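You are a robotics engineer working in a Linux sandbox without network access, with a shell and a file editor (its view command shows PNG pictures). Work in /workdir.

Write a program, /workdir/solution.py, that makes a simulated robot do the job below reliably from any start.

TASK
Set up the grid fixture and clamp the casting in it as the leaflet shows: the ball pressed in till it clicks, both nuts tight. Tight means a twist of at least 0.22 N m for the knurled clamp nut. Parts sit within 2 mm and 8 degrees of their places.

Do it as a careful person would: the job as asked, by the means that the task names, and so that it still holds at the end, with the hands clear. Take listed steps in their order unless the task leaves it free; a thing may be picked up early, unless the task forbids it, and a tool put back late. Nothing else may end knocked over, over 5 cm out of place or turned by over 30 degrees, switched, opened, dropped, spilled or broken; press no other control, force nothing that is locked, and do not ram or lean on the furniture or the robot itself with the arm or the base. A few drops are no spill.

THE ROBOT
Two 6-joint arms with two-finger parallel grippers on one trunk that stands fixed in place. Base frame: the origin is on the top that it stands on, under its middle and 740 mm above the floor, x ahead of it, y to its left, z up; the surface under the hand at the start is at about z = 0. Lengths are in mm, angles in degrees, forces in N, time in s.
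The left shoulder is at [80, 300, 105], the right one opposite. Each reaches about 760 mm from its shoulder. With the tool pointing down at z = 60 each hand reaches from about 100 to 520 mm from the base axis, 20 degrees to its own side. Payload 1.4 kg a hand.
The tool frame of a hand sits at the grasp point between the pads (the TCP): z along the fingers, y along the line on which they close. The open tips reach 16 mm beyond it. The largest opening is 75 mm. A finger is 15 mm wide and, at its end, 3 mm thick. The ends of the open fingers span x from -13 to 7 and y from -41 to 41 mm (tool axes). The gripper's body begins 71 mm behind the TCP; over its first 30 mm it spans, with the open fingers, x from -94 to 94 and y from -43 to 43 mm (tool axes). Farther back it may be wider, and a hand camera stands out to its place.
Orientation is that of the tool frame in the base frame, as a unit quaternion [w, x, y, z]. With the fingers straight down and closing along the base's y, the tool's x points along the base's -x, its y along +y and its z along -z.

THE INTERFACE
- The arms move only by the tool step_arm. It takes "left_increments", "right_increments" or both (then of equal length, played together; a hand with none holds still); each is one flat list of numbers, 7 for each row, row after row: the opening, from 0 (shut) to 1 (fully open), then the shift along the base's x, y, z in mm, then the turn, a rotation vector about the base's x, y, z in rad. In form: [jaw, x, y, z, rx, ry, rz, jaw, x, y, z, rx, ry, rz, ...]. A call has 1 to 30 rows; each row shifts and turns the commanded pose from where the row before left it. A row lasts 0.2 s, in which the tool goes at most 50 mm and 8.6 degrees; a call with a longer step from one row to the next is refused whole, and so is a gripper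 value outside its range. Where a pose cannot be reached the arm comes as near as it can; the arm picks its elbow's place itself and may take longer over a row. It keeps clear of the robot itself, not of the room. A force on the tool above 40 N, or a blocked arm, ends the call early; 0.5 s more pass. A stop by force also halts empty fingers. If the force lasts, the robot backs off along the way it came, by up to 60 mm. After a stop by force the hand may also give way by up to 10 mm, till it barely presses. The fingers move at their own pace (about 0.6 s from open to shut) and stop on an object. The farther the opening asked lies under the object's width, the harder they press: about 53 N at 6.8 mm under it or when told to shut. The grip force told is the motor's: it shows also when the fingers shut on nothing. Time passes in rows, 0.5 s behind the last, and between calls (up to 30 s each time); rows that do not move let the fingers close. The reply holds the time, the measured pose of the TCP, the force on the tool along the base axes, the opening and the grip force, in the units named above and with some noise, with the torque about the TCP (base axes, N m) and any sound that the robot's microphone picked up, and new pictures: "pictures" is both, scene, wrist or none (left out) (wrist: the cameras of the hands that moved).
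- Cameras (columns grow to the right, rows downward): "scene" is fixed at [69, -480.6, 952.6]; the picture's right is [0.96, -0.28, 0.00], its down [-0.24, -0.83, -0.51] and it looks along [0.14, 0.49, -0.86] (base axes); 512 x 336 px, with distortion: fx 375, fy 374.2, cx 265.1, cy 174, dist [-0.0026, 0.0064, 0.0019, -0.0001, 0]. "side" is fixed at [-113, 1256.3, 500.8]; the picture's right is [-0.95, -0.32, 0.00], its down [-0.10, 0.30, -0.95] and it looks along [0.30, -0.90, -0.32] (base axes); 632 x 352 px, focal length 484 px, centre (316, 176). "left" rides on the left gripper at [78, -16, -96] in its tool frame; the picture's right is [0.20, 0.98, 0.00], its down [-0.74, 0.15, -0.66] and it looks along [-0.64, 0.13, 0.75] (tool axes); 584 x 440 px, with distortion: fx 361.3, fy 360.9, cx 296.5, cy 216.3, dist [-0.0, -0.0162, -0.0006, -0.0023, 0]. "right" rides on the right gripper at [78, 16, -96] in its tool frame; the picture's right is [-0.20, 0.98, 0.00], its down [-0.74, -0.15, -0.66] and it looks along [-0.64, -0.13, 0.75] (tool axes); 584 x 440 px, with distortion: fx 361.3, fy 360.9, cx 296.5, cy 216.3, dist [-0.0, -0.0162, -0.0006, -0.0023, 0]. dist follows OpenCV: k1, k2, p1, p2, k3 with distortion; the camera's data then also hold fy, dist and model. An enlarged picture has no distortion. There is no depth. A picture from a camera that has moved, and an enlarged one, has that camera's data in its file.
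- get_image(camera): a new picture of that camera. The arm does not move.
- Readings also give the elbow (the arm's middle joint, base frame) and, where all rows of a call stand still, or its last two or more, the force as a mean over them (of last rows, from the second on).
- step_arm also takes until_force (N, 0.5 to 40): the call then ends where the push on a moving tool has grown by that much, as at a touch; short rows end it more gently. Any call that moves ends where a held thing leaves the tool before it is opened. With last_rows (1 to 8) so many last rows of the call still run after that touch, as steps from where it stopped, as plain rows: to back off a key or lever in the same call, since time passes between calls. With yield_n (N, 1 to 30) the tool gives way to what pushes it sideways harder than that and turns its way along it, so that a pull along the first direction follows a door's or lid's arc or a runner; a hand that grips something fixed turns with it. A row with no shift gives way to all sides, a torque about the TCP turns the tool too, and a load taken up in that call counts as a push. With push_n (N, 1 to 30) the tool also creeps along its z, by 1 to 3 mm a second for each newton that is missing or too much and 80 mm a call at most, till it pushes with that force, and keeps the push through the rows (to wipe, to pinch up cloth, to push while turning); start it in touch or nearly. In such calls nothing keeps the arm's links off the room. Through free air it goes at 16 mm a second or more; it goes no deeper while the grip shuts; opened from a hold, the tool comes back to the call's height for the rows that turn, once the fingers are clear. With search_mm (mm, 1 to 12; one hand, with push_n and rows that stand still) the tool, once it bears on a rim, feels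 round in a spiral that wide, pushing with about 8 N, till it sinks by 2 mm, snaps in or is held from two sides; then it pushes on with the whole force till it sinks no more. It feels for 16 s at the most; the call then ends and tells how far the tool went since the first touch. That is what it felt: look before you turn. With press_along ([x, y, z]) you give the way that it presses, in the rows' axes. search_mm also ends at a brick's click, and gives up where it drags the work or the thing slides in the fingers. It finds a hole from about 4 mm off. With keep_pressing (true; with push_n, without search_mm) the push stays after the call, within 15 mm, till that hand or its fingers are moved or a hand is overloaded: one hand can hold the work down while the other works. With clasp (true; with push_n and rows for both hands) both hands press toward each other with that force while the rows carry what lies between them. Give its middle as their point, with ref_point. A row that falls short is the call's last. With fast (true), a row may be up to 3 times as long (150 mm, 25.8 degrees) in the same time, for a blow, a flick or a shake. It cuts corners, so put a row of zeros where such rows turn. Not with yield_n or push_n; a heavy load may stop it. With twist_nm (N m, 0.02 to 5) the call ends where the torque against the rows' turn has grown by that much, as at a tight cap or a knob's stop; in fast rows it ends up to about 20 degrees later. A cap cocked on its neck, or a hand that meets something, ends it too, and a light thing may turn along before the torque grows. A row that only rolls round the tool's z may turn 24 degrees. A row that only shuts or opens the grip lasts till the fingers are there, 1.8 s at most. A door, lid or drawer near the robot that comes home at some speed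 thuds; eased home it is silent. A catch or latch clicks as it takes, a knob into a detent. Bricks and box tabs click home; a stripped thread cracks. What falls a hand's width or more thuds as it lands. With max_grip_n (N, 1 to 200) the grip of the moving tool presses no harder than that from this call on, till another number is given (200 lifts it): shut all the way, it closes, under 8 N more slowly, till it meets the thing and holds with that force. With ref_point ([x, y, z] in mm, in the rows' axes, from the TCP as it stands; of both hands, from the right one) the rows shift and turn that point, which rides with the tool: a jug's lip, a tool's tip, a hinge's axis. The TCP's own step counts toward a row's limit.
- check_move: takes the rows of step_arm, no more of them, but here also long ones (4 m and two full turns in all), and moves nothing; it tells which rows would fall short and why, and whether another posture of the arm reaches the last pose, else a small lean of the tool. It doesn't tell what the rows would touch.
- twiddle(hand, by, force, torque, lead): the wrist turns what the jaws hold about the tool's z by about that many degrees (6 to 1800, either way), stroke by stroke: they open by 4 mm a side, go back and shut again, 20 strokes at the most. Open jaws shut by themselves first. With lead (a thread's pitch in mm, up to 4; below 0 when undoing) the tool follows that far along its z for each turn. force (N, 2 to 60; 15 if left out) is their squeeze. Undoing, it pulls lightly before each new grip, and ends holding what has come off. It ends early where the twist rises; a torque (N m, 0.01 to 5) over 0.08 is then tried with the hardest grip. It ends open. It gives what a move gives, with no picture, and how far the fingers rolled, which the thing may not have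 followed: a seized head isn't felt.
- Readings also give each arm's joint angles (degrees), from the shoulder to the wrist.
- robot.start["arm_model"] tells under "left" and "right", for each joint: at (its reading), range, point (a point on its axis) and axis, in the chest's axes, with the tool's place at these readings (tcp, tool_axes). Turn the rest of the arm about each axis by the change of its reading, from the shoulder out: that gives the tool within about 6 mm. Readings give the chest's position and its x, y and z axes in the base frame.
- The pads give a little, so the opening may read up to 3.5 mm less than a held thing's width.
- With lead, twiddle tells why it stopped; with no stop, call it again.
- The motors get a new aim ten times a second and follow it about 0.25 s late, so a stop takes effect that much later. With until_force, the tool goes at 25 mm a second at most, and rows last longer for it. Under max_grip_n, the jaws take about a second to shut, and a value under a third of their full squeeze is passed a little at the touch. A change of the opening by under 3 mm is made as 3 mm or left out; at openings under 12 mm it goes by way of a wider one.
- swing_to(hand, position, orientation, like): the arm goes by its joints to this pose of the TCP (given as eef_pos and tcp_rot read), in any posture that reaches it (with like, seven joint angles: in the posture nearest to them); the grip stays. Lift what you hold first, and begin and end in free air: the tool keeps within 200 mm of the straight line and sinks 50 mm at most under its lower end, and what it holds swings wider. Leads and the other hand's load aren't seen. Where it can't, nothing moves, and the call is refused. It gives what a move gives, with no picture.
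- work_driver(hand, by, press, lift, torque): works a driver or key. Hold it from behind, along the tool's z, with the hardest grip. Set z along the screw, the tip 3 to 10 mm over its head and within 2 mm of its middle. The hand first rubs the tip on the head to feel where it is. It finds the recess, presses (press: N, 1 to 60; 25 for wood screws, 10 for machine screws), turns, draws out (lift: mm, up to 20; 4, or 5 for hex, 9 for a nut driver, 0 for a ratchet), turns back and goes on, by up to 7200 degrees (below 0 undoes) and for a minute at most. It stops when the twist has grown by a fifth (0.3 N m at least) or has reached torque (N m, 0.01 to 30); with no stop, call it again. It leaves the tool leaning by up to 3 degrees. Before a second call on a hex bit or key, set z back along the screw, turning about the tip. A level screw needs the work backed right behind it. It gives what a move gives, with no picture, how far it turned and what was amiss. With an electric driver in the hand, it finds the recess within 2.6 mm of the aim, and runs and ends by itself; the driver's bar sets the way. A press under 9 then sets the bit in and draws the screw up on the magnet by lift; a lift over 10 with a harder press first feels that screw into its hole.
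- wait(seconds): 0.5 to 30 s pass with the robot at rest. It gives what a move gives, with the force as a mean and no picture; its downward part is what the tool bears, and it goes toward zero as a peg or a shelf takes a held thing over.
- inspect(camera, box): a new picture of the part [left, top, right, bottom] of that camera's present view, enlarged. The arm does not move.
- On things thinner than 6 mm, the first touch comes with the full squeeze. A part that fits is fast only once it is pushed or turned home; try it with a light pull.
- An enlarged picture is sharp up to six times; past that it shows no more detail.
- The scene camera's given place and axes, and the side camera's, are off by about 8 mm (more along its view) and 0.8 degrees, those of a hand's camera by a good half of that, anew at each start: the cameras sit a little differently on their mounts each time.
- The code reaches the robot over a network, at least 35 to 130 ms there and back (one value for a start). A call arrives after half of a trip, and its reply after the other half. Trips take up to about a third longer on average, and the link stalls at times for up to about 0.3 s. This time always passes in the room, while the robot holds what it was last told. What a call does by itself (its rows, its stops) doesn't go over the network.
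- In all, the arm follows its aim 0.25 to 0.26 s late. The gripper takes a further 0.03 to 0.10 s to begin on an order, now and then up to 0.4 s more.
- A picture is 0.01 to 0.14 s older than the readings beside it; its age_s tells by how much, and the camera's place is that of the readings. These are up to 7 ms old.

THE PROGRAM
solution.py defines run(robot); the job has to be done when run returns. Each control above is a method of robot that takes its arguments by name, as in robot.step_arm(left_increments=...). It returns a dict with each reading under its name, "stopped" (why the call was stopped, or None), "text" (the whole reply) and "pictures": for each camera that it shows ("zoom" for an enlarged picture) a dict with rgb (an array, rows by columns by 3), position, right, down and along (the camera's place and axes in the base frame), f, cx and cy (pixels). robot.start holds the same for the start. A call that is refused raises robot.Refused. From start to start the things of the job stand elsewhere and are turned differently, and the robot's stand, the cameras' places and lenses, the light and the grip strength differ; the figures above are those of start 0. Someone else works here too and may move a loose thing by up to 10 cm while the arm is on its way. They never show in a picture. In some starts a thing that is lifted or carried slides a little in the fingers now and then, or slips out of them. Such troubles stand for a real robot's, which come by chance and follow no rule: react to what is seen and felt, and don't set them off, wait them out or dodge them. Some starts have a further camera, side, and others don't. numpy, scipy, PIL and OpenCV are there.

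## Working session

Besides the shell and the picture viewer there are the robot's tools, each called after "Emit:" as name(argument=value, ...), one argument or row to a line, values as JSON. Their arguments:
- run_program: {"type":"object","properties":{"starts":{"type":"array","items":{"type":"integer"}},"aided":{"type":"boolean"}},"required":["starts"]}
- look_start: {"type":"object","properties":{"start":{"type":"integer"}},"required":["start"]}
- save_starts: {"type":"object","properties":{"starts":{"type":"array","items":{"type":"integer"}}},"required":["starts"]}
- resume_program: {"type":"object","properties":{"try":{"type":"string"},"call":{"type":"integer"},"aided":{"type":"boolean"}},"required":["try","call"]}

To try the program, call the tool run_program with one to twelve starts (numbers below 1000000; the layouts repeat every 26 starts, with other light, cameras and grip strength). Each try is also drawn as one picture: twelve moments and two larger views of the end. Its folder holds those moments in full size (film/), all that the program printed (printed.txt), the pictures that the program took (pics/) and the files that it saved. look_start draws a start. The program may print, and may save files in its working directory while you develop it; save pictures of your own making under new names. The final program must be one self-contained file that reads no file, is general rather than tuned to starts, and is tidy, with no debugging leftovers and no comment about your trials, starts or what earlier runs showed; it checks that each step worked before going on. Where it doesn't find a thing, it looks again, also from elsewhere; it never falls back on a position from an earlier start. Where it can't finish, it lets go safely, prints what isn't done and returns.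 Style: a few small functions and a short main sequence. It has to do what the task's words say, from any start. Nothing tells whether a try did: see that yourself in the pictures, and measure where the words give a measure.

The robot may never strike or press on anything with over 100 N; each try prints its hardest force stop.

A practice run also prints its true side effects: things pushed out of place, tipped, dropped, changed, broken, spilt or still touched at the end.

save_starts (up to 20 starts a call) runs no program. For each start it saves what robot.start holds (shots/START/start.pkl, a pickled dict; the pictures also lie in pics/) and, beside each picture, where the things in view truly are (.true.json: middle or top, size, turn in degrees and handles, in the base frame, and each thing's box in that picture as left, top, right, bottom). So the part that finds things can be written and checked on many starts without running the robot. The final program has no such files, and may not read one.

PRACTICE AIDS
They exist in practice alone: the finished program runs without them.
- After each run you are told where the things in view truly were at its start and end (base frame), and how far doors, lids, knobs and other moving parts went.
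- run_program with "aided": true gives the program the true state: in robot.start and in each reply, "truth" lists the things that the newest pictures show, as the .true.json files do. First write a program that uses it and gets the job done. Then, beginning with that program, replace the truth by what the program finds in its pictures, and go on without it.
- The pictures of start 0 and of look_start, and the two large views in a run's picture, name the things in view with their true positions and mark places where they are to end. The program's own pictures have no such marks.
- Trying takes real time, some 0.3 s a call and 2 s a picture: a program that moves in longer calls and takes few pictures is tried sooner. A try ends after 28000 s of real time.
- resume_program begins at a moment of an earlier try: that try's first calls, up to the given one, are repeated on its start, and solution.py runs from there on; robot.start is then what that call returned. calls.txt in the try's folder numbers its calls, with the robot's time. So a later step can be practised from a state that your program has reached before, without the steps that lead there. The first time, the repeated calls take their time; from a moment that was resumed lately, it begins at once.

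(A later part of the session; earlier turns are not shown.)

```bash
cd /workdir/dev && wc -l src/* && cat src/00_head* src/10_shapes* src/20_parts*
```

```text
   81 src/00_head.py
  124 src/10_shapes.py
  132 src/20_parts.py
  151 src/30_picture.py
  148 src/40_kin.py
   56 src/50_plate.py
   63 src/55_spot.py
  189 src/60_arm.py
  227 src/70_cell.py
  124 src/80_plan.py
  190 src/85_carry.py
  142 src/90_job.py
 1627 total
"""Sets up the grid fixture and clamps the casting in it, in the leaflet's order.

The plate's hole grid calibrates both arms. Every part is measured in the hand
camera before it is gripped, again in the fingers, and once more in its place.
Poses are 4 x 4 matrices, lengths mm and angles radians; the table is z = 0.
"""
import itertools
from contextlib import suppress
from dataclasses import dataclass, field, replace

import cv2
import numpy as np
from scipy.spatial.transform import Rotation

DEG = np.pi / 180
X, Y, Z = np.eye(3)
CHANCE = np.random.default_rng(0)


class Trouble(Exception):
    """A step did not work."""


# ---------------------------------------------------------------- geometry

def shift(*offset):
    offset = np.asarray(offset[0] if len(offset) == 1 else offset, float)
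    pose = np.tile(np.eye(4), offset.shape[:-1] + (1, 1))
    pose[..., :3, 3] = offset
    return pose


def turn(axis, angle):
    """Rotation about the x (0), y (1) or z (2) axis; takes arrays of angles."""
    pose = np.tile(np.eye(4), np.shape(angle) + (1, 1))
    i, j = (axis + 1) % 3, (axis + 2) % 3
    pose[..., i, i] = pose[..., j, j] = np.cos(angle)
    pose[..., j, i] = np.sin(angle)
    pose[..., i, j] = -np.sin(angle)
    return pose


def motion(twist):
    """Pose from a shift and a rotation vector."""
    pose = shift(twist[:3])
    pose[:3, :3] = Rotation.from_rotvec(twist[3:]).as_matrix()
    return pose


def difference(pose, origin):
    """The shift and rotation vector, in the outer frame, that lead from origin to pose."""
    rotation = Rotation.from_matrix(pose[:3, :3] @ origin[:3, :3].T)
    return np.r_[pose[:3, 3] - origin[:3, 3], rotation.as_rotvec()]


def nudged(pose, twist):
    """The inverse of difference."""
    return shift(pose[:3, 3]) @ motion(twist) @ shift(-pose[:3, 3]) @ pose


def apply(pose, points):
    return np.asarray(points, float) @ np.swapaxes(pose[..., :3, :3], -1, -2) + (
        pose[..., None, :3, 3] if pose.ndim > 2 else pose[:3, 3])


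def unit(vector):
    return vector / (np.linalg.norm(vector, axis=-1, keepdims=True) + 1e-12)


def heading(vector):
    return np.arctan2(vector[1], vector[0])


def wrapped(angle):
    return (angle + np.pi) % (2 * np.pi) - np.pi


inv, norm = np.linalg.inv, np.linalg.norm
DOWN = turn(1, np.pi)


# ---------------------------------------------------------------- shapes

FAR = 40.0


class Solid:
    """A convex body between two polygons, with the paint that the camera sees."""

    def __init__(self, low, high, paint):
        self.rings, self.paint = np.array([low, high], float), paint
        self.points = self.rings.reshape(-1, 3)
        self.centre, self.top = self.points.mean(0), self.points[:, 2].max()
        self.radius = norm(self.points - self.centre, axis=1).max()
        low, high = self.rings
        sides = np.cross(np.roll(low + high, -1, 0) - low - high, high - low)
        caps = [np.cross(ring[1] - ring[0], ring[2] - ring[1]) for ring in self.rings]
        anchors = np.vstack([low, low[:1], high[:1]])
        normals = unit(np.vstack([sides, *caps]))
        self.normals = normals * np.sign(((anchors - self.centre) * normals).sum(1))[:, None]
        self.offsets = (anchors * self.normals).sum(1)

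    def edges(self, eye):
        """The ends of the edges that face the eye, and whether each is on the outline."""
        lit = self.normals @ eye > self.offsets
        sides, (low, high) = lit[:-2], self.rings
        starts = np.vstack([low, high, low])
        ends = np.vstack([np.roll(low, -1, 0), np.roll(high, -1, 0), high])
        outline = np.r_[sides != lit[-2], sides != lit[-1], sides != np.roll(sides, 1)]
        crease = np.r_[sides & lit[-2], sides & lit[-1], np.zeros(len(low), bool)]
        keep = outline | crease
        return starts[keep], ends[keep], outline[keep]

    def hides(self, points, eye, grow=0.0):
        rate = (eye - points) @ self.normals.T + 1e-12
        limit = (self.offsets + grow - points @ self.normals.T) / rate
        enter = np.where(rate < 0, limit, 0).max(1)
        return np.maximum(enter, 0) < np.where(rate > 0, limit, 1).min(1)

    def moved(self, pose):
        return Solid(*apply(pose, self.rings), self.paint)

    def distance(self, points):
        """At least how far the hull of the points lies outside; they run along the last axis but one."""
        return ((points @ self.normals.T).min(-2) - self.offsets).max(-1)


class Sphere(Solid):
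    """A steel ball on the z axis."""

    def __init__(self, radius, z):
        super().__init__(circle(0.8 * radius, z - 0.6 * radius), circle(0.8 * radius, z + 0.6 * radius), "steel")

    def edges(self, eye):
        axes = np.linalg.svd([eye - self.centre])[2]
        ring = self.centre + circle(self.radius, 0) @ axes[::-1]
        return ring, np.roll(ring, -1, 0), np.ones(len(ring), bool)


def gaps_between(solids, poses, obstacles):
    """For each pose of the solids, the least gap to an obstacle, up to FAR."""
    gaps, backs = np.full(len(poses), FAR), inv(poses)
    for solid in solids:
        centres, points = apply(poses, [solid.centre]), apply(poses, solid.points)
        for other in obstacles:
            near = other.distance(centres) - solid.radius < gaps
            if near.any():
                gap = np.maximum(other.distance(points[near]), solid.distance(apply(backs[near], other.points)))
                gaps[near] = np.minimum(gaps[near], gap)
    return gaps


def circle(radius, z, at=(0, 0), count=36):
    angles = np.arange(count) * 2 * np.pi / count
    return np.c_[at[0] + radius * np.cos(angles), at[1] + radius * np.sin(angles), [z] * count]


def rod(radius, low, high, paint="unseen", at=(0, 0), top_radius=None):
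    count = 12 if paint == "unseen" else 36
    return Solid(circle(radius, low, at, count), circle(top_radius or radius, high, at, count), paint)


def prism(outline, low, high, paint="unseen"):
    return Solid(*[np.c_[outline, [z] * len(outline)] for z in (low, high)], paint)


def box(half_x, half_y, low, high, at=(0, 0)):
    return prism(np.array([(1, 1), (-1, 1), (-1, -1), (1, -1)]) * (half_x, half_y) + at, low, high)


def spot(radius, z, paint, at=(0, 0), count=24):
    """A round mark, such as a hole, on a face that looks up."""
    return circle(radius, z, at, count), paint


@dataclass
class Shape:
    solids: list
    spots: list = field(default_factory=list)

    def edge_points(self, eye, screens, spacing):
        """Points on the visible edges, their tangents, a point inside for each, and the paint."""
        groups = []
        for solid in self.solids:
            starts, ends, outline = solid.edges(eye)
            crease = "unseen" if solid.paint in ("unseen", "finger") else "steel"
            groups.append((starts, ends, solid.centre, np.where(outline, solid.paint, crease)))
        for ring, paint in self.spots:
            if eye[2] > ring[0, 2]:
                groups.append((ring, np.roll(ring, -1, 0), ring.mean(0), np.full(len(ring), paint)))
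        starts, ends, paints = (np.concatenate([group[i] for group in groups]) for i in (0, 1, 3))
        insides = np.vstack([np.tile(group[2], (len(group[0]), 1)) for group in groups])
        counts = np.ceil(norm(ends - starts, axis=1) / spacing).astype(int)
        index = np.repeat(np.arange(len(counts)), counts)
        share = (np.arange(len(index)) - (np.cumsum(counts) - counts)[index] + 0.5) / counts[index]
        points = starts[index] + share[:, None] * (ends - starts)[index]
        seen = paints[index] != "unseen"
        for solid in self.solids:
            seen[seen] = ~solid.hides(points[seen], eye, -0.1)
        for solid in screens:
            seen[seen] = ~solid.hides(points[seen], eye, 0.7)
        index = index[seen]
        return points[seen], unit(ends - starts)[index], insides[index], paints[index]


# ---------------------------------------------------------------- the things

PITCH, TOP, SHANK = 30.0, 22.0, 14.0
RINGS = {"yellow": [(-2, 0), (0, -1), (2, 0)], "blue": [(-1, 1), (1, 1)],
         "red": [(-4, 0), (4, 0)], "green": [(3, -2)]}
STUDS, STUD_TOP = [(-3, 0), (3, 0)], 42.0
HOLES = np.array([(i, j) for i in range(-4, 5) for j in range(-2, 3) if (i, j) not in STUDS])
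PLATE = Shape([box(140, 80, -TOP, 0), box(162, 11, -TOP, -13)]
              + [rod(4.2, 0, STUD_TOP, at=PITCH * np.array(at)) for at in STUDS],
              [spot(5.1, 0, "dark", at, 16) for at in PITCH * HOLES])
TABLE, BLOCK = box(2000, 2000, -200, 0), box(95, 46, 0, 18)
WALL, CLUTTER = box(2000, 200, -TOP, 900, (0, 610)), box(2000, 2000, 0, 85)
STANDS = [rod(62, 0, 70), rod(45, 0, 600, at=(-15, 0))] + [
    solid for at in ((60, 300), (60, -300))
    for solid in (box(37, 101, 0, 8, at), rod(42, 0, 60, at=at), rod(55, 60, 160, at=at))]
UPPER_ARM, FOREARM = box(38, 40, -264, 30), box(60, 40, -30, 275, (-30, 0))
WRIST = box(65, 32, -215, -135, (-32, 0))


def tent(half_width):
    """A standing card such as the leaflet; its foot lies along x and it leans towards y."""
    return Solid(box(half_width, 100, 0, 1, (0, 100)).rings[0],
                 box(half_width, 35, 270, 271, (0, 165)).rings[0], "unseen")


@dataclass(eq=False)
class Kind:
    """A sort of part. Its frame's z is up and its origin lies on the face that it is seated on."""
    name: str
    paint: str
    shape: Shape
    hull: list
    rests: list        # the poses in which it can lie on the bench
    places: list       # its poses on the plate
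    width: float       # across its axis
    grip: tuple        # the point between the fingertips
    entry: float       # how far above its place it first meets something
    round: bool = True

    @property
    def ends(self):
        return self.hull[0].points[:, 2].min(), self.hull[-1].top

    def span(self, grip):
        """The part's width between the fingers; grip is the tool in the part's frame."""
        return self.width if abs(grip[2, 1]) < 0.5 else np.ptp(self.ends)

    def opening(self, grip):
        """The least opening that is safe round the part."""
        return self.span(grip) + (18 if self is STRAP else 8)


def peg(name, paint, radius, height, head):
    """A part with a steel shank for a ringed hole, a painted body and a steel head."""
    top = max(solid.top for solid in head) + 3 * (paint == "green")
    solids = [rod(4, -SHANK, 1 - SHANK, "steel", top_radius=5), rod(5, 1 - SHANK, 0, "steel"),
              rod(radius, 0, height, paint), *head]
    rests = [shift(0, 0, SHANK), shift(0, 0, radius) @ turn(1, np.pi / 2)]
    if paint == "yellow":
        rests.append(shift(0, 0, top) @ DOWN)
    return Kind(name, paint, Shape(solids), [rod(5, -SHANK, 0), rod(radius, 0, top)], rests,
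                [shift(PITCH * i, PITCH * j, 0) for i, j in RINGS[paint]], 2 * radius, (0, 0, 7), SHANK)


def mirrored(half):
    return half + [(x, -y) for x, y in half[::-1]]


FLANGE = [(y, x) for x, y in mirrored([(-41, 18), (-13, 71), (13, 71), (41, 38)])]
BAR = mirrored([(-41, 12), (22, 12), (34, 6)])
PAD = peg("rest pad", "yellow", 11, 11.2, [rod(8.3, 11.2, 13.7, "steel")])
PIN = peg("locating pin", "blue", 9, 13, [rod(4, 13, 24.5, "steel"), rod(4, 24.5, 27, "steel", top_radius=1.5)])
POST = peg("heel post", "red", 9, 21, [rod(4, 21, 27, "steel"), rod(4, 27, 29, "steel", top_radius=2.7)])
BALL = peg("tooling ball", "green", 9, 12.2, [rod(3.6, 12.2, 19, "steel"), Sphere(8, 26)])
CASTING = Kind("casting", "dark",
               Shape([prism(FLANGE, 0, 8, "dark"), rod(22, 8, 26, "dark")],
                     [spot(15, 26, "dark"), spot(21.8, 26, "bright", count=36)]
                     + [spot(radius, 8, paint, (x, 30)) for x in (-30, 30)
                        for radius, paint in ((4.4, "dark"), (8.2, "bright"))]),
               [prism(FLANGE, 0, 8), rod(22, 8, 26)], [np.eye(4)], [shift(0, 0, 14)], 44, (0, 0, 16), 13, False)
STRAP = Kind("strap clamp", "dark", Shape([prism(BAR, 0, 12, "dark")], [spot(4.6, 12, "dark", (x, 0)) for x in (-30, 0)]),
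             [prism(BAR, 0, 12)], [np.eye(4)], [shift(-90, 0, 21), shift(90, 0, 21) @ turn(2, np.pi)],
             24, (-10, 0, 7), STUD_TOP - 21, False)
NUT = Kind("clamp nut", "brass", Shape([rod(9.9, 0, 8.5, "brass"), rod(15.8, 8.5, 19.3, "brass")], [spot(4.3, 20, "dark")]),
           [rod(16, 0, 20)], [np.eye(4), shift(0, 0, 16) @ turn(1, np.pi / 2), shift(0, 0, 20) @ DOWN],
           [shift(-90, 0, 40), shift(90, 0, 40)], 32, (0, 0, 14), STUD_TOP - 40)
PEGS = [PAD, PIN, POST, BALL]
KINDS = PEGS + [CASTING, STRAP, NUT]


@dataclass(eq=False)
class Part:
    kind: Kind
    pose: np.ndarray
    support: float = 0.0
    place: np.ndarray = None  # on the plate, once the part is seated
    done: bool = False        # seen in its place, and pressed in or tightened if need be

    @property
    def seated(self):
        return self.place is not None

    @property
    def body(self):
        return apply(self.pose, self.kind.grip)

    @property
    def hull(self):
        return [solid.moved(self.pose) for solid in self.kind.hull]


def fingers(width):
    """The two fingers in the tool frame."""
    solids = []
    for side in (1, -1):
        rings = [[(x, side * (width / 2 + y), z) for x, y in
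                  ((front, inner), (front, outer), (back, outer), (back, inner))]
                 for z, back, front, inner, outer in
                 ((16, -6, 6.5, 0, 3), (-9, -28, 7, 0.7, 7.5), (-40, -55, 7.5, 1.7, 18),
                  (-49, -75, 7.5, 2, 21), (-53, -95, 7.5, 2, 22))]
        solids += [Solid(low, high, "unseen" if low[0][2] < 0 else "finger")
                   for low, high in zip(rings, rings[1:])]
    return solids


def hand(side, width):
    """The fingers, the gripper's body, its motor and the camera on its stalk."""
    return fingers(width) + [box(51, max(42, width / 2 + 22), -86, -53, (-44, 0)),
                             rod(30, -200, -86, at=(-44, 0)), box(55, 10, -127, -100, (30, -10 * side)),
                             rod(16, -121, -91, at=(87, -18 * side))]
```

```bash
cd /workdir/dev && cat src/30_picture* src/40_kin* src/50_plate*
```

```text
# ---------------------------------------------------------------- pictures

HUES = {"red": (358, 22, 0.36), "yellow": (52, 15, 0.38), "brass": (54, 16, 0.36),
        "blue": (216, 22, 0.36), "green": (136, 24, 0.3), "wood": (35, 15, 0.24)}
BENCH = np.array([0.87, 1.0, 0.89])


def greyness(rgb):
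    """From -1 for the bench's green to 1 for steel, paper and black."""
    return np.clip((0.045 - np.log(rgb + 4) @ np.float32([-0.5, 1, -0.5])) / 0.035, -1, 1)


def likeness(rgb, paint):
    """How well colours fit a paint: from 0 to 1 for a hue, else by their brightness."""
    if paint not in HUES:
        brightness = 1.5 * np.log(rgb.sum(-1) + 20)
        return brightness if paint == "bright" else 0.2 * greyness(rgb) - brightness
    hsv = cv2.cvtColor(np.ascontiguousarray(rgb, np.float32), cv2.COLOR_RGB2HSV)
    hue, width, saturation = HUES[paint]
    off = np.abs((hsv[..., 0] - hue + 180) % 360 - 180)
    chroma = hsv[..., 1] * hsv[..., 2] / (hsv[..., 2] + 4)
    return np.clip((width - off) / 8 + 0.5, 0, 1) * np.clip((chroma - saturation) / 0.16 + 0.5, 0, 1)


def balance(rgb):
    """The gains that give the green bench its known colour."""
    colours = rgb.reshape(-1, 3) + 1.0
    colours = colours[colours[:, 1] > 60] / colours[colours[:, 1] > 60, 1:2]
    return BENCH / np.median(colours[(colours[:, 0] < 0.97) & (colours.sum(1) < 2.86)], 0)


class Picture:
    """An undistorted, colour-balanced picture with the camera's pose and the solids in its way."""

    def __init__(self, data, gains):
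        self.pose, self.screens, self.focal = np.eye(4), [], data["f"]
        self.lens = np.array([[data["f"], 0, data["cx"] - 0.5],
                              [0, data.get("fy", data["f"]), data["cy"] - 0.5], [0, 0, 1]])
        rgb = data["rgb"].astype(np.float32)
        self.size = np.array(rgb.shape[1::-1])
        if data.get("dist") is not None:
            maps = cv2.initUndistortRectifyMap(self.lens, np.array(data["dist"], float), None,
                                               self.lens, tuple(self.size), cv2.CV_32FC1)
            rgb = cv2.remap(rgb, *maps, cv2.INTER_LINEAR, borderMode=cv2.BORDER_REPLICATE)
        self.rgb = cv2.GaussianBlur(rgb * np.float32(gains), (0, 0), 0.6)

    @property
    def eye(self):
        return self.pose[:3, 3]

    def project(self, points):
        local = (points - self.eye) @ self.pose[:3, :3] @ self.lens.T
        return local[..., :2] / np.maximum(local[..., 2:], 1.0)

    def on_level(self, pixels, z):
        """Where the rays through these pixels meet the height z."""
        pixels = np.asarray(pixels, float)
        rays = np.concatenate([pixels, np.ones(pixels.shape[:-1] + (1,))], -1)
        rays = rays @ inv(self.lens).T @ self.pose[:3, :3].T
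        return self.eye + rays * (z - self.eye[2]) / np.minimum(rays[..., 2:], -1e-3)

    def holds(self, pixels, border=2):
        return ((pixels > border) & (pixels < self.size - 1 - border)).all(-1)

    def shows(self, points, screens, border=3):
        """Whether these points are in plain view, near enough and not seen too flatly."""
        rays = self.eye - points
        seen = self.holds(self.project(points), border) & (norm(rays, axis=-1) < np.minimum(540, 1.8 * rays[..., 2]))
        for solid in self.screens + screens:
            seen[seen] = ~solid.hides(points[seen], self.eye, 5)
        return seen

    def sample(self, pixels):
        return cv2.remap(self.rgb, np.float32(pixels), None, cv2.INTER_LINEAR,
                         borderMode=cv2.BORDER_REPLICATE)

    def scale(self, point):
        """Pixels to a millimetre at this point."""
        return self.focal / max((point - self.eye) @ self.pose[:3, 2], 1.0)

    def grain(self, point):
        """The finest detail worth looking for at this point, in mm."""
        return max(1 / self.scale(point), 0.22)


@dataclass
class Fit:
    pose: np.ndarray
    support: float = 0.0       # the share of the model's edges that the picture bears out
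    count: int = 0
    weight: np.ndarray = None  # the inverse covariance of a nudge of the pose


def find_edges(picture, shape, pose, reach):
    """How many grains the picture's edges lie outside the model's, and how a nudge moves those."""
    back = inv(pose)
    screens = [solid.moved(back) for solid in picture.screens]
    grain = picture.grain(pose[:3, 3])
    points, tangents, insides, paints = shape.edge_points(apply(back, picture.eye), screens, 3.5 * grain)
    pixel = grain * picture.scale(pose[:3, 3])
    points, tangents, insides = apply(pose, points), tangents @ pose[:3, :3].T, apply(pose, insides)
    pixels = picture.project(points)
    normals = unit(picture.project(points + 0.1 * tangents) - pixels) @ [[0, 1], [-1, 0]]
    normals *= np.sign(((pixels - picture.project(insides)) * normals).sum(1))[:, None]
    keep = picture.holds(pixels, 4)
    if keep.sum() < 12:
        return None
    points, pixels, normals, paints = points[keep], pixels[keep], normals[keep], paints[keep]
    steps = np.arange(-np.ceil(reach) - 3, np.ceil(reach) + 4)
    colours = picture.sample(pixels[:, None] + normals[:, None] * steps[:, None] * pixel)
    slope = norm(colours[:, 3:-1] - colours[:, 1:-3], axis=2)
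    score = np.sqrt(slope / (colours[:, 2:-2].sum(2) + 60))
    for paint in set(paints) - {"steel"}:
        fits = likeness(colours[paints == paint], paint)
        score[paints == paint] *= np.clip(1.5 * (fits[:, :-4] - fits[:, 4:]), 0, 1)
    before, middle, after = slope[:, :-2], slope[:, 1:-1], slope[:, 2:]
    score = score[:, 1:-1] * ((middle >= before) & (middle > after))
    best = (np.arange(len(score)), (score / (1 + (steps[3:-3] / reach) ** 2)).argmax(1))
    bend = np.minimum((before - 2 * middle + after)[best], -1e-6)
    gaps = steps[3:-3][best[1]] + np.clip(0.5 * (before - after)[best] / bend, -0.5, 0.5)
    trust = np.clip(score[best] / 0.15 - 0.7, 0, 1) * np.where(paints == "steel", 0.4, 1.0)
    along = np.stack([((picture.project(points + 0.01 * axis) - pixels) * normals).sum(1) / 0.01 / pixel
                      for axis in np.eye(3)], 1)
    return gaps, np.c_[along, np.cross(points - pose[:3, 3], along)], trust, paints


def fit_pose(picture, shape, guess, slack, reach=3.0, axes=np.eye(4)):
    """Moves a shape onto its edges in the picture, starting within reach mm of them.

    slack tells how far the guess may be off: three shifts and three turns, in these axes.
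    """
    axes = np.kron(np.eye(2), axes[:3, :3])
    pose, stiffness = guess, axes @ np.diag(np.array(slack, float) ** -2) @ axes.T
    first = np.clip(reach / picture.grain(guess[:3, 3]), 2.5, 45)
    for reach in np.r_[np.geomspace(first, 2.5, 5), 2]:
        edges = find_edges(picture, shape, pose, reach)
        if edges is None:
            return Fit(guess)
        gaps, rates, trust, paints = edges
        step, spread = np.zeros(6), 0.25 * reach
        for _ in range(4):
            share = trust / (1 + ((gaps - rates @ step) / (2 * spread)) ** 2) ** 2
            weighted = rates.T * share / spread ** 2 * min(1, 60 / len(gaps))
            step = np.linalg.solve(weighted @ rates + stiffness,
                                   weighted @ gaps - stiffness @ difference(pose, guess))
        pose = nudged(pose, step)
    met = trust * (np.abs(gaps - rates @ step) < 1.1)
    support = met.sum() / np.where(paints == "steel", 0.4, 1.0).sum()
    return Fit(pose, support, int((met > 0.3).sum()), weighted @ rates)


# ---------------------------------------------------------------- kinematics

LIMITS = DEG * np.array([[-145, -88, 30, -88, -80, -118], [145, 118, 175, 88, 80, 118]])
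# An arm's errors: its base (5), joint zeros, joint play, joint sag and camera mount (6 each).
ERROR_SIZES = np.r_[[3] * 3, [1.2 * DEG] * 2, DEG * np.array([2, 1.5, 1.5, 3, 2, 3]),
                    [0.12 * DEG] * 6, [0.4 * DEG] * 6, [4] * 3, [0.5 * DEG] * 3]


def shoulder(side):
    return np.array([60, 300 * side, 105.0])


def links(side, q):
    """The frames of the elbow, the wrist and the tool."""
    elbow = shift(shoulder(side)) @ turn(2, q[..., 0]) @ shift(20, 0, 0)
    elbow = elbow @ turn(1, q[..., 1]) @ shift(0, 0, 264)
    wrist = elbow @ turn(1, q[..., 2]) @ shift(-60, 0, 245) @ turn(1, q[..., 3]) @ shift(0, 0, 74)
    return elbow, wrist, wrist @ turn(0, q[..., 4]) @ turn(2, q[..., 5]) @ shift(44, 0, 166.3)


def joints_for(side, tool, stretch=0.99):
    """The joint angles that give a tool pose; NaN beyond the arm's length."""
    x, y, z = np.moveaxis((tool @ [-44, 0, -166.3, 1])[..., :3] - shoulder(side), -1, 0)
    yaw = np.arctan2(y, x)
    local = turn(2, -yaw) @ tool
    pitch = np.arctan2(local[..., 0, 2], local[..., 2, 2]) % (2 * np.pi)
    out, up = np.hypot(x, y) - 20 - 74 * np.sin(pitch), z - 74 * np.cos(pitch)
    forearm = np.hypot(60, 245)
    cosine = (out ** 2 + up ** 2 - 264 ** 2 - forearm ** 2) / (2 * 264 * forearm)
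    bend = np.arccos(np.where(np.abs(cosine) < stretch, cosine, np.nan))
    lift = np.arctan2(out, up) - np.arctan2(forearm * np.sin(bend), 264 + forearm * cosine)
    bend = bend + np.arctan2(60, 245)
    return np.stack([yaw, lift, bend, pitch - lift - bend, np.arcsin(np.clip(-local[..., 1, 2], -1, 1)),
                     np.arctan2(local[..., 1, 0], local[..., 1, 1])], -1)


def joint_room(q):
    """How far the joints are from their limits and from bringing the wrist over the shoulder."""
    out = 20 + np.sin(np.cumsum(q[..., 1:4], -1) - [0, 0.24, 0]) @ [264, 252, 74]
    room = np.minimum(q - LIMITS[0], LIMITS[1] - q).min(-1)
    return np.nan_to_num(np.minimum(room, (out - 70) / 300), nan=-1.0)


def nominal_mount(side):
    mount = shift(78.2, -16.3 * side, -96.4)
    mount[:3, :3] = Rotation.from_matrix([[0.2032 * side, -0.7386, -0.6428],
                                          [0.9791, 0.1534 * side, 0.1333 * side],
                                          [0, -0.6565, 0.7544]]).as_matrix()
    return mount


def true_base(side, errors):
    tilt = turn(0, errors[..., 3]) @ turn(1, errors[..., 4])
    return shift(shoulder(side) + errors[..., :3]) @ tilt @ shift(-shoulder(side))


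def joint_errors(errors, q, lead=0.0):
    """True less read joint angles; lead tells which way each motor was last driven."""
    slopes = np.sin(np.cumsum(q[..., 1:4], -1) - [0, 0.24, 0])
    none = np.zeros(q.shape[:-1])
    load = np.stack([none, 0.7 * (slopes[..., 0] + slopes[..., 1]), slopes[..., 1], slopes[..., 2],
                     np.sin(q[..., 4]), none], -1)
    return errors[..., 5:11] + errors[..., 11:17] * lead + errors[..., 17:23] * load


def true_tool(side, errors, q, lead=0.0):
    return true_base(side, errors) @ links(side, q + joint_errors(errors, q, lead))[2]


def true_mount(side, errors):
    tilt = turn(0, errors[..., 26]) @ turn(1, errors[..., 27]) @ turn(2, errors[..., 28])
    return nominal_mount(side) @ shift(errors[..., 23:26]) @ tilt


def small_twists(poses):
    """Shift and rotation vector of poses that lie near the identity."""
    spin = (poses - np.swapaxes(poses, -1, -2))[..., [2, 0, 1], [1, 2, 0]] / 2
    return np.concatenate([poses[..., :3, 3], spin], -1)


def in_camera(picture, fit, noise):
    """A fit as the camera's pose in the thing's frame, with a matrix that whitens its error."""
    back = picture.pose[:3, :3].T
    lever = np.cross(np.eye(3), picture.eye - fit.pose[:3, 3]).T
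    rates = np.block([[back, back @ lever], [0 * back, back]])
    spread = rates @ inv(fit.weight + np.diag([1e-3] * 3 + [1] * 3)) @ rates.T
    return inv(fit.pose) @ picture.pose, np.linalg.cholesky(inv(spread + np.diag(noise) ** 2)).T


class Calibration:
    """Both arms' errors and the plate's place, fitted to views of the plate."""

    NOISE = np.array([0.35] * 3 + [0.08 * DEG] * 3)

    def __init__(self):
        self.values, self.plate_known = np.zeros(2 * len(ERROR_SIZES) + 3), False
        self.sizes = np.r_[ERROR_SIZES, ERROR_SIZES, 100, 100, 1]
        self.priors, self.views = self.values.copy(), {1: [], -1: []}

    def errors(self, side, values=None):
        values = self.values if values is None else values
        return values[..., :len(ERROR_SIZES)] if side > 0 else values[..., len(ERROR_SIZES):-3]

    def plate(self, values=None):
        values = self.values if values is None else values
        return shift(values[..., -3:] * [1, 1, 0] + TOP * Z) @ turn(2, values[..., -1])

    def place(self, picture):
        """Gives a picture its camera's pose, as now reckoned."""
        errors = self.errors(picture.side)
        picture.tool = true_tool(picture.side, errors, *picture.joints)
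        picture.pose = picture.tool @ true_mount(picture.side, errors)
        picture.screens = [solid.moved(picture.tool) for solid in fingers(picture.width)]
        return picture

    def add_view(self, picture, fit):
        if not self.plate_known:
            self.values[-3:] = self.priors[-3:] = *fit.pose[:2, 3], heading(fit.pose[:, 0])
            self.plate_known = True
        self.views[picture.side].append((*picture.joints, *in_camera(picture, fit, self.NOISE)))
        self.solve()

    def pin_plate(self):
        """Keeps the plate where it is now reckoned, so that places found so far stay valid."""
        self.priors[-3:], self.sizes[-3:] = self.values[-3:], (0.01, 0.01, 1e-4)

    def misfits(self, values):
        """Whitened errors, six to an observation, for each row of values."""
        rows, values = [], values[:, None]
        for side in (1, -1):
            if self.views[side]:
                errors = self.errors(side, values)
                q, lead, seen, whiten = map(np.array, zip(*self.views[side]))
                off = inv(self.plate(values) @ seen) @ true_tool(side, errors, q, lead) @ true_mount(side, errors)
                rows.append((whiten @ small_twists(off)[..., None])[..., 0])
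        return np.concatenate(rows, 1)

    def solve(self, rounds=2):
        steps = np.diag(self.sizes * 1e-3)
        for done in range(rounds):
            misfits = self.misfits(self.values + np.vstack([0 * steps[0], steps]))
            sizes = norm(misfits[0], axis=1, keepdims=True)
            misfits = (misfits / np.hypot(1, sizes / max(5, 2 * np.median(sizes)))).reshape(len(misfits), -1)
            rates = (misfits[1:] - misfits[0]) / 1e-3
            pull = rates @ misfits[0] + (self.values - self.priors) / self.sizes
            self.values = self.values - self.sizes * np.linalg.solve(rates @ rates.T + np.eye(len(rates)), pull)


# ---------------------------------------------------------------- finding the plate

def dark_holes(picture):
    """The middles of dark ellipses in the picture, and the colour of the ring round each."""
    value = picture.rgb.max(2)
    around = cv2.morphologyEx(value, cv2.MORPH_CLOSE, np.ones((41, 41), np.uint8))
    middles, rings = [], []
    for outline in cv2.findContours(np.uint8(value < 0.62 * around), cv2.RETR_LIST, cv2.CHAIN_APPROX_NONE)[0]:
        if len(outline) < 10 or not picture.holds(outline, 1).all():
            continue
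        middle, (short, long), _ = cv2.fitEllipse(outline)
        if short > max(2, 0.3 * long) and abs(cv2.contourArea(outline) / (np.pi / 4 * short * long) - 1) < 0.08:
            colours = picture.sample(middle + 2.1 * (outline - np.array(middle)))
            fits = [paint for paint in RINGS if likeness(colours, paint).mean() > 0.4]
            middles.append(middle)
            rings.append(fits[0] if fits else "")
    return np.array(middles).reshape(-1, 2), np.array(rings, str)


def grow_grid(flat, rings, cells, seed):
    """Spreads a guess of the holes' grid cells out from a seed; gives the matches."""
    paints = np.array([next((p for p in RINGS if tuple(hole) in RINGS[p]), "") for hole in HOLES])
    for radius, limit in ((1.6, 0.3), (2.5, 0.3), (4, 0.25), (9, 0.2), (9, 0.1)):
        gaps = norm(cells[:, None] - HOLES, axis=2)
        nearest = gaps.argmin(1)
        good = (gaps.min(1) < limit) & (norm(cells - seed, axis=1) < radius) & (paints[nearest] == rings)
        if good.sum() < 4 + radius // 2:
            return np.zeros(len(flat), bool), None
        if radius < 3:
            basis = np.c_[flat, np.ones(len(flat))]
            cells = basis @ np.linalg.lstsq(basis[good], HOLES[nearest[good]], rcond=None)[0]
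        elif (mapping := cv2.findHomography(flat[good], np.float64(HOLES[nearest[good]]))[0]) is not None:
            cells = cv2.perspectiveTransform(flat[None], mapping)[0]
    return good, HOLES[nearest]


def spot_plate(picture):
    """The plate's pose from its holes and coloured rings alone, or None."""
    pixels, rings = dark_holes(picture)
    flat = picture.on_level(pixels, TOP)[:, :2]
    places = flat @ [1, 1j]
    best, match = 0, None
    for i in np.flatnonzero(rings != ""):
        steps = [step for step in places - places[i] if 0.7 < abs(step) / PITCH < 1.25]
        for step, seed, quarter in itertools.product(steps[:2], RINGS[rings[i]], (1, 1j, -1, -1j)):
            cells = (places - places[i]) / step * quarter + complex(*seed)
            good, holes = grow_grid(flat, rings, np.c_[cells.real, cells.imag], seed)
            if good.sum() > max(best, 13) and (rings[good] != "").sum() >= 4:
                best, match = good.sum(), (PITCH * np.c_[holes[good], np.zeros(good.sum())], pixels[good])
    if match is None:
        return None
    _, rotation, position = cv2.solvePnP(*match, picture.lens, None, flags=cv2.SOLVEPNP_IPPE)
    pose = picture.pose @ motion(np.r_[position.ravel(), rotation.ravel()])
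    return pose if pose[2, 2] > 0.95 else None
```

```bash
cd /workdir/dev && cat src/55_spot* src/60_arm*
```

```text
# ---------------------------------------------------------------- finding loose things

STEP = 3.0
CHART = np.stack(np.meshgrid(np.arange(-546, 547, STEP), np.arange(-345, 330, STEP), [-TOP]), -1)[:, :, 0]
STILL = 1e-3  # the slack of what is known not to move


def match_outline(evidence, solid, angles, least):
    """Poses on the chart, best first, where the evidence fills a solid's outline but not the band round it."""
    half, scores = int(solid.radius / STEP) + 6, []
    for angle in angles:
        corners = apply(turn(2, angle), solid.rings[0])[:, :2] / STEP + half
        inside = cv2.fillConvexPoly(np.zeros((2 * half + 1,) * 2, np.float32), np.int32(16 * corners), 1, shift=4)
        band = cv2.dilate(inside, np.ones((9, 9))) - inside
        scores.append(cv2.filter2D(np.float32(evidence), -1, inside / inside.sum() - band / band.sum(),
                                   borderType=cv2.BORDER_CONSTANT))
    best, angles = np.max(scores, 0), angles[np.argmax(scores, 0)]
    peaks = (best > least) & (best == cv2.dilate(best, np.ones((half, half))))
    return (shift(CHART[peaks]) @ turn(2, angles[peaks]))[np.argsort(-best[peaks])]


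def blobs(picture, paint):
    """The middles of the patches of this paint that are about as large as a small part."""
    middles = []
    mask = np.uint8(likeness(picture.rgb, paint) > 0.5)
    for outline in cv2.findContours(mask, cv2.RETR_EXTERNAL, cv2.CHAIN_APPROX_SIMPLE)[0]:
        moments = cv2.moments(cv2.convexHull(outline))
        middle = np.array([moments["m10"], moments["m01"]]) / max(moments["m00"], 1)
        if 60 < moments["m00"] / picture.scale(picture.on_level(middle, 20)) ** 2 < 1600:
            middles.append(middle)
    return np.reshape(middles, (-1, 2))


def postures(kind, picture, pixel, level):
    """The poses in which a round part could rest at this level, or in a hole, with its body at this pixel."""
    poses = []
    for rest in kind.rests + [np.eye(4)] * int(level > 0):
        for angle in DEG * np.arange(0, 360, 360 if on_end(rest) else 30):
            pose = shift(0, 0, level) @ turn(2, angle) @ rest
            body = apply(pose, kind.grip)
            poses.append(shift(picture.on_level(pixel, body[2]) - body) @ pose)
    return poses


def on_end(pose):
    return abs(pose[2, 2]) > 0.5


def best_fit(picture, kind, guesses, reach):
    """The part that best bears out one of these guesses, or its reverse; upright ones are favoured."""
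    if not kind.round:
        points = kind.hull[0].points
        guesses = guesses + [guess @ shift((points.min(0) + points.max(0)) * [1, 1, 0]) @ turn(2, np.pi)
                             for guess in guesses]
    parts = []
    for guess in guesses:
        tilt, spin = (STILL, STILL if kind.round else 0.3) if on_end(guess) else (0.03, 0.3)
        fit = fit_pose(picture, kind.shape, guess, [6, 6, 0.7, tilt, tilt, spin], reach)
        odd = kind is not BALL and guess[2, 2] < 0.5
        parts.append(Part(kind, fit.pose, fit.support * fit.count / (fit.count + 2) - 0.1 * odd))
    return max(parts, key=lambda part: part.support)


# ---------------------------------------------------------------- moving an arm

DITHER = DEG * np.array([0.5, 1, -1, 1, 0.8, 0.5])  # about the joints' dead bands
STIFFNESS = np.array([80, 80, 80, 16, 12, 10])  # of the joints, in N m to a radian
OPEN, HOVER = 75.0, 42.0


def raised(tool, heights):
    return shift(np.multiply.outer(heights, Z)) @ tool


class Arm:
    """One arm: its last readings, its motors' aim and the part that it holds."""

    def __init__(self, robot, side, calibration):
        self.robot, self.side, self.calibration = robot, side, calibration
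        self.name = "left" if side > 0 else "right"
        self.reading, self.opening, self.clicked = robot.start, OPEN, False
        self.part, self.held = None, None  # held is the part's pose in the tool frame
        self.aim, self.rest = self.joints, DEG * np.array([65 * side, -15, 88, 76, 0, 0])
        self.gains = balance(robot.start["pictures"][self.name]["rgb"])

    def read(self, key):
        return np.array(self.reading[f"{self.name}_{key}"], float)

    @property
    def errors(self):
        return self.calibration.errors(self.side)

    @property
    def joints(self):
        pose = shift(self.read("eef_pos"))
        pose[:3, :3] = Rotation.from_quat(np.roll(self.read("tcp_rot"), -1)).as_matrix()
        return joints_for(self.side, pose, 1.0)

    @property
    def lead(self):
        return np.clip((self.aim - self.joints) / (0.3 * DEG), -1, 1)

    @property
    def tool(self):
        return true_tool(self.side, self.errors, self.joints, self.lead)

    @property
    def load(self):
        return [solid.moved(self.held) for solid in self.part.kind.hull] if self.part else []

    def grips(self, width=None):
        """Whether the fingers are shut on something so wide, or else on the part that they took."""
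        width = width or self.part.kind.span(inv(self.held))
        return abs(self.read("grip_width") - width + 0.5) < 3.5 and self.read("grip_force") > 10

    def joints_at(self, tools):
        q = joints_for(self.side, inv(true_base(self.side, self.errors)) @ tools)
        return q - joint_errors(self.errors, q)

    def parked(self):
        """The room that the arm takes at rest, with a margin."""
        elbow, _, tool = links(self.side, self.rest)
        return [box(65, 65, -264, 55).moved(elbow), box(125, 75, -215, 35, (0, 0)).moved(tool),
                box(85, 65, -55, 300, (-30, 0)).moved(elbow @ turn(1, self.rest[2]))]

    def gaps(self, q, obstacles, opening=None, load=None):
        """How far the arm, its hand and its load stay from the obstacles at each row of joint angles."""
        tools, elbows = true_tool(self.side, self.errors, q), links(self.side, q)[0]
        solids = hand(self.side, opening or self.opening) + (self.load if load is None else load)
        return np.min([gaps_between(solids, tools, obstacles),
                       gaps_between(solids, inv(elbows) @ tools, [UPPER_ARM]),
                       gaps_between([WRIST], tools @ shift(-44, 0, 0) @ turn(2, -q[:, 5]), obstacles),
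                       gaps_between([FOREARM], elbows @ turn(1, q[:, 2]), obstacles)], 0)

    def call(self, control, **arguments):
        try:
            self.reading = {**self.reading, **getattr(self.robot, control)(**arguments)}
        except self.robot.Refused as refusal:
            raise Trouble(f"the {self.name} arm refused: {refusal}") from None
        self.clicked |= any(sound in self.reading["text"] for sound in ("snap", "click"))

    def rows(self, stations, step=35.0):
        """Rows of joint angles from the present aim through the stations."""
        rows = [self.aim]
        for q in stations:
            poses = links(self.side, np.linspace(rows[-1], q, 9))[2]
            rates = 8 * np.array([difference(*pair) for pair in zip(poses[1:], poses)])
            count = max(norm(rates[:, :3], axis=1).max() / step, norm(rates[:, 3:], axis=1).max() / (7.5 * DEG))
            rows.extend(np.linspace(rows[-1], q, int(count) + 2)[1:])
        return np.array(rows[1:])

    def increments(self, rows):
        poses = links(self.side, np.vstack([self.aim, rows]))[2]
        steps = [[self.opening / OPEN, *difference(*pair)] for pair in zip(poses[1:], poses)]
        return {f"{self.name}_increments": np.ravel(steps).tolist()}

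    def admits(self, stations):
        """Whether the robot finds that it can pass through these joint angles without meeting itself."""
        rows = np.linspace([self.aim, *stations[:-1]], stations, 30 // len(stations) + 1, axis=1)[:, 1:]
        self.call("check_move", **self.increments(np.vstack(rows)))
        return "fall short" not in self.reading["text"]

    def play(self, rows):
        """Steps through rows of joint angles."""
        if not np.isfinite(rows).all():
            raise Trouble(f"the {self.name} arm can't reach that far")
        for first in range(0, len(rows), 30):
            self.call("step_arm", pictures="none", **self.increments(rows[first:first + 30]))
            if self.reading["stopped"] or "out of reach" in self.reading["text"]:
                self.aim = self.joints
                raise Trouble(f"the {self.name} arm: {self.reading['stopped'] or 'a pose was out of reach'}")
            self.aim = rows[first:first + 30][-1]

    def set_jaws(self, opening):
        self.opening = opening
        self.play(np.array([self.aim] * 4))

    def travel(self, goal, obstacles):
        """Goes to these joint angles, with the arm raised or bent aside as the obstacles need."""
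        needed = min(25, self.gaps(np.array([self.aim, goal]), obstacles).min() - 1)
        lifts = np.outer([0, 6, 12, 20, 30], [0, -1, 0, 0, 0, 0])
        sizes = np.outer(np.linspace(8, 30, 80), [0.5, 1, 1, 1, 0.5, 0])
        gap, route = -np.inf, None
        for detour in DEG * np.vstack([lifts, CHANCE.normal(size=(80, 6)) * sizes]):
            ends = np.clip([self.aim + detour, goal + detour], *(LIMITS + [[4 * DEG], [-4 * DEG]]))
            stations = [*ends, goal] if detour.any() else [goal]
            rows = self.rows(stations, 15)
            if joint_room(rows).min() >= min(0, joint_room(self.aim)):
                least = self.gaps(rows, obstacles).min()
                if least > gap and self.admits(stations):
                    gap, route = least, stations
            if gap >= needed:
                break
        if gap < min(needed, 8):
            raise Trouble(f"the {self.name} hand has no free way")
        self.play(self.rows(route + [goal]))

    def glide(self, tools, shake=1.0, tail=8, push=0.0, at=11 * Z):
        """Follows the poses with a tremor that overcomes the joints' friction and dies away at the end.

        push adds so many newtons straight down at a point of the tool, by way of the joints' springs.
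        """
        goals = self.joints_at(np.array(tools))
        heights = (links(self.side, goals[-1] + 1e-3 * np.eye(7, 6))[2] @ np.r_[at, 1])[:, 2]
        goals = goals - np.multiply.outer(push, (heights[:6] - heights[6]) / STIFFNESS)
        shakes = np.r_[[shake] * len(goals), np.linspace(shake, 0.35, tail), 0]
        shakes *= (-1) ** np.arange(len(shakes))
        rows = np.vstack([goals, [goals[-1]] * (tail + 1)]) + shakes[:, None] * DITHER
        self.play(np.vstack([self.rows([goals[0]], 10)[:-1], rows]) if np.isfinite(rows).all() else rows)

    def settle(self, tool, tolerance=np.inf):
        """Comes to rest at a near pose in free air, and takes the rest as the new aim."""
        for _ in range(3):
            self.glide([tool], 1.4, 19)
            self.aim = self.joints
            if norm(self.tool[:3, 3] - tool[:3, 3]) < tolerance:
                break

    def slide(self, tool, start, end, **style):
        """Glides straight up or down between two heights over a pose."""
        self.glide(raised(tool, np.linspace(start, end, int(abs(end - start) / 5) + 2)[1:]), **style)

    def rise(self):
        """Lifts the hand clear, as far as the arm reaches straight up."""
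        tools = raised(self.tool, np.linspace(0, HOVER, 8))
        room = joint_room(self.joints_at(tools))
        self.glide(tools[:max(1, np.cumprod(room >= min(room[0], DEG)).sum())], tail=3)

    def let_go(self, opening):
        self.part = None
        self.set_jaws(min(opening, OPEN))
        self.rise()

    def look(self):
        self.call("get_image", camera=self.name)
        return self.picture(self.reading["pictures"][self.name])

    def close_up(self, part):
        """An enlarged picture of a part."""
        whole = self.picture(self.robot.start["pictures"][self.name])
        span = 3 * max(solid.radius for solid in part.kind.hull) + 25
        half = whole.size / 2 * np.clip(span * whole.scale(part.body) / whole.size[1], 1 / 6, 1)
        middle = np.clip(whole.project(part.body), half, whole.size - half)
        self.call("inspect", camera=self.name, box=np.r_[middle - half, middle + half].round().astype(int).tolist())
        return self.picture(self.reading["pictures"]["zoom"])

    def picture(self, data):
        picture = Picture(data, self.gains)
        picture.side, picture.joints, picture.width = self.side, (self.joints, self.lead), self.read("grip_width")
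        return self.calibration.place(picture)
```

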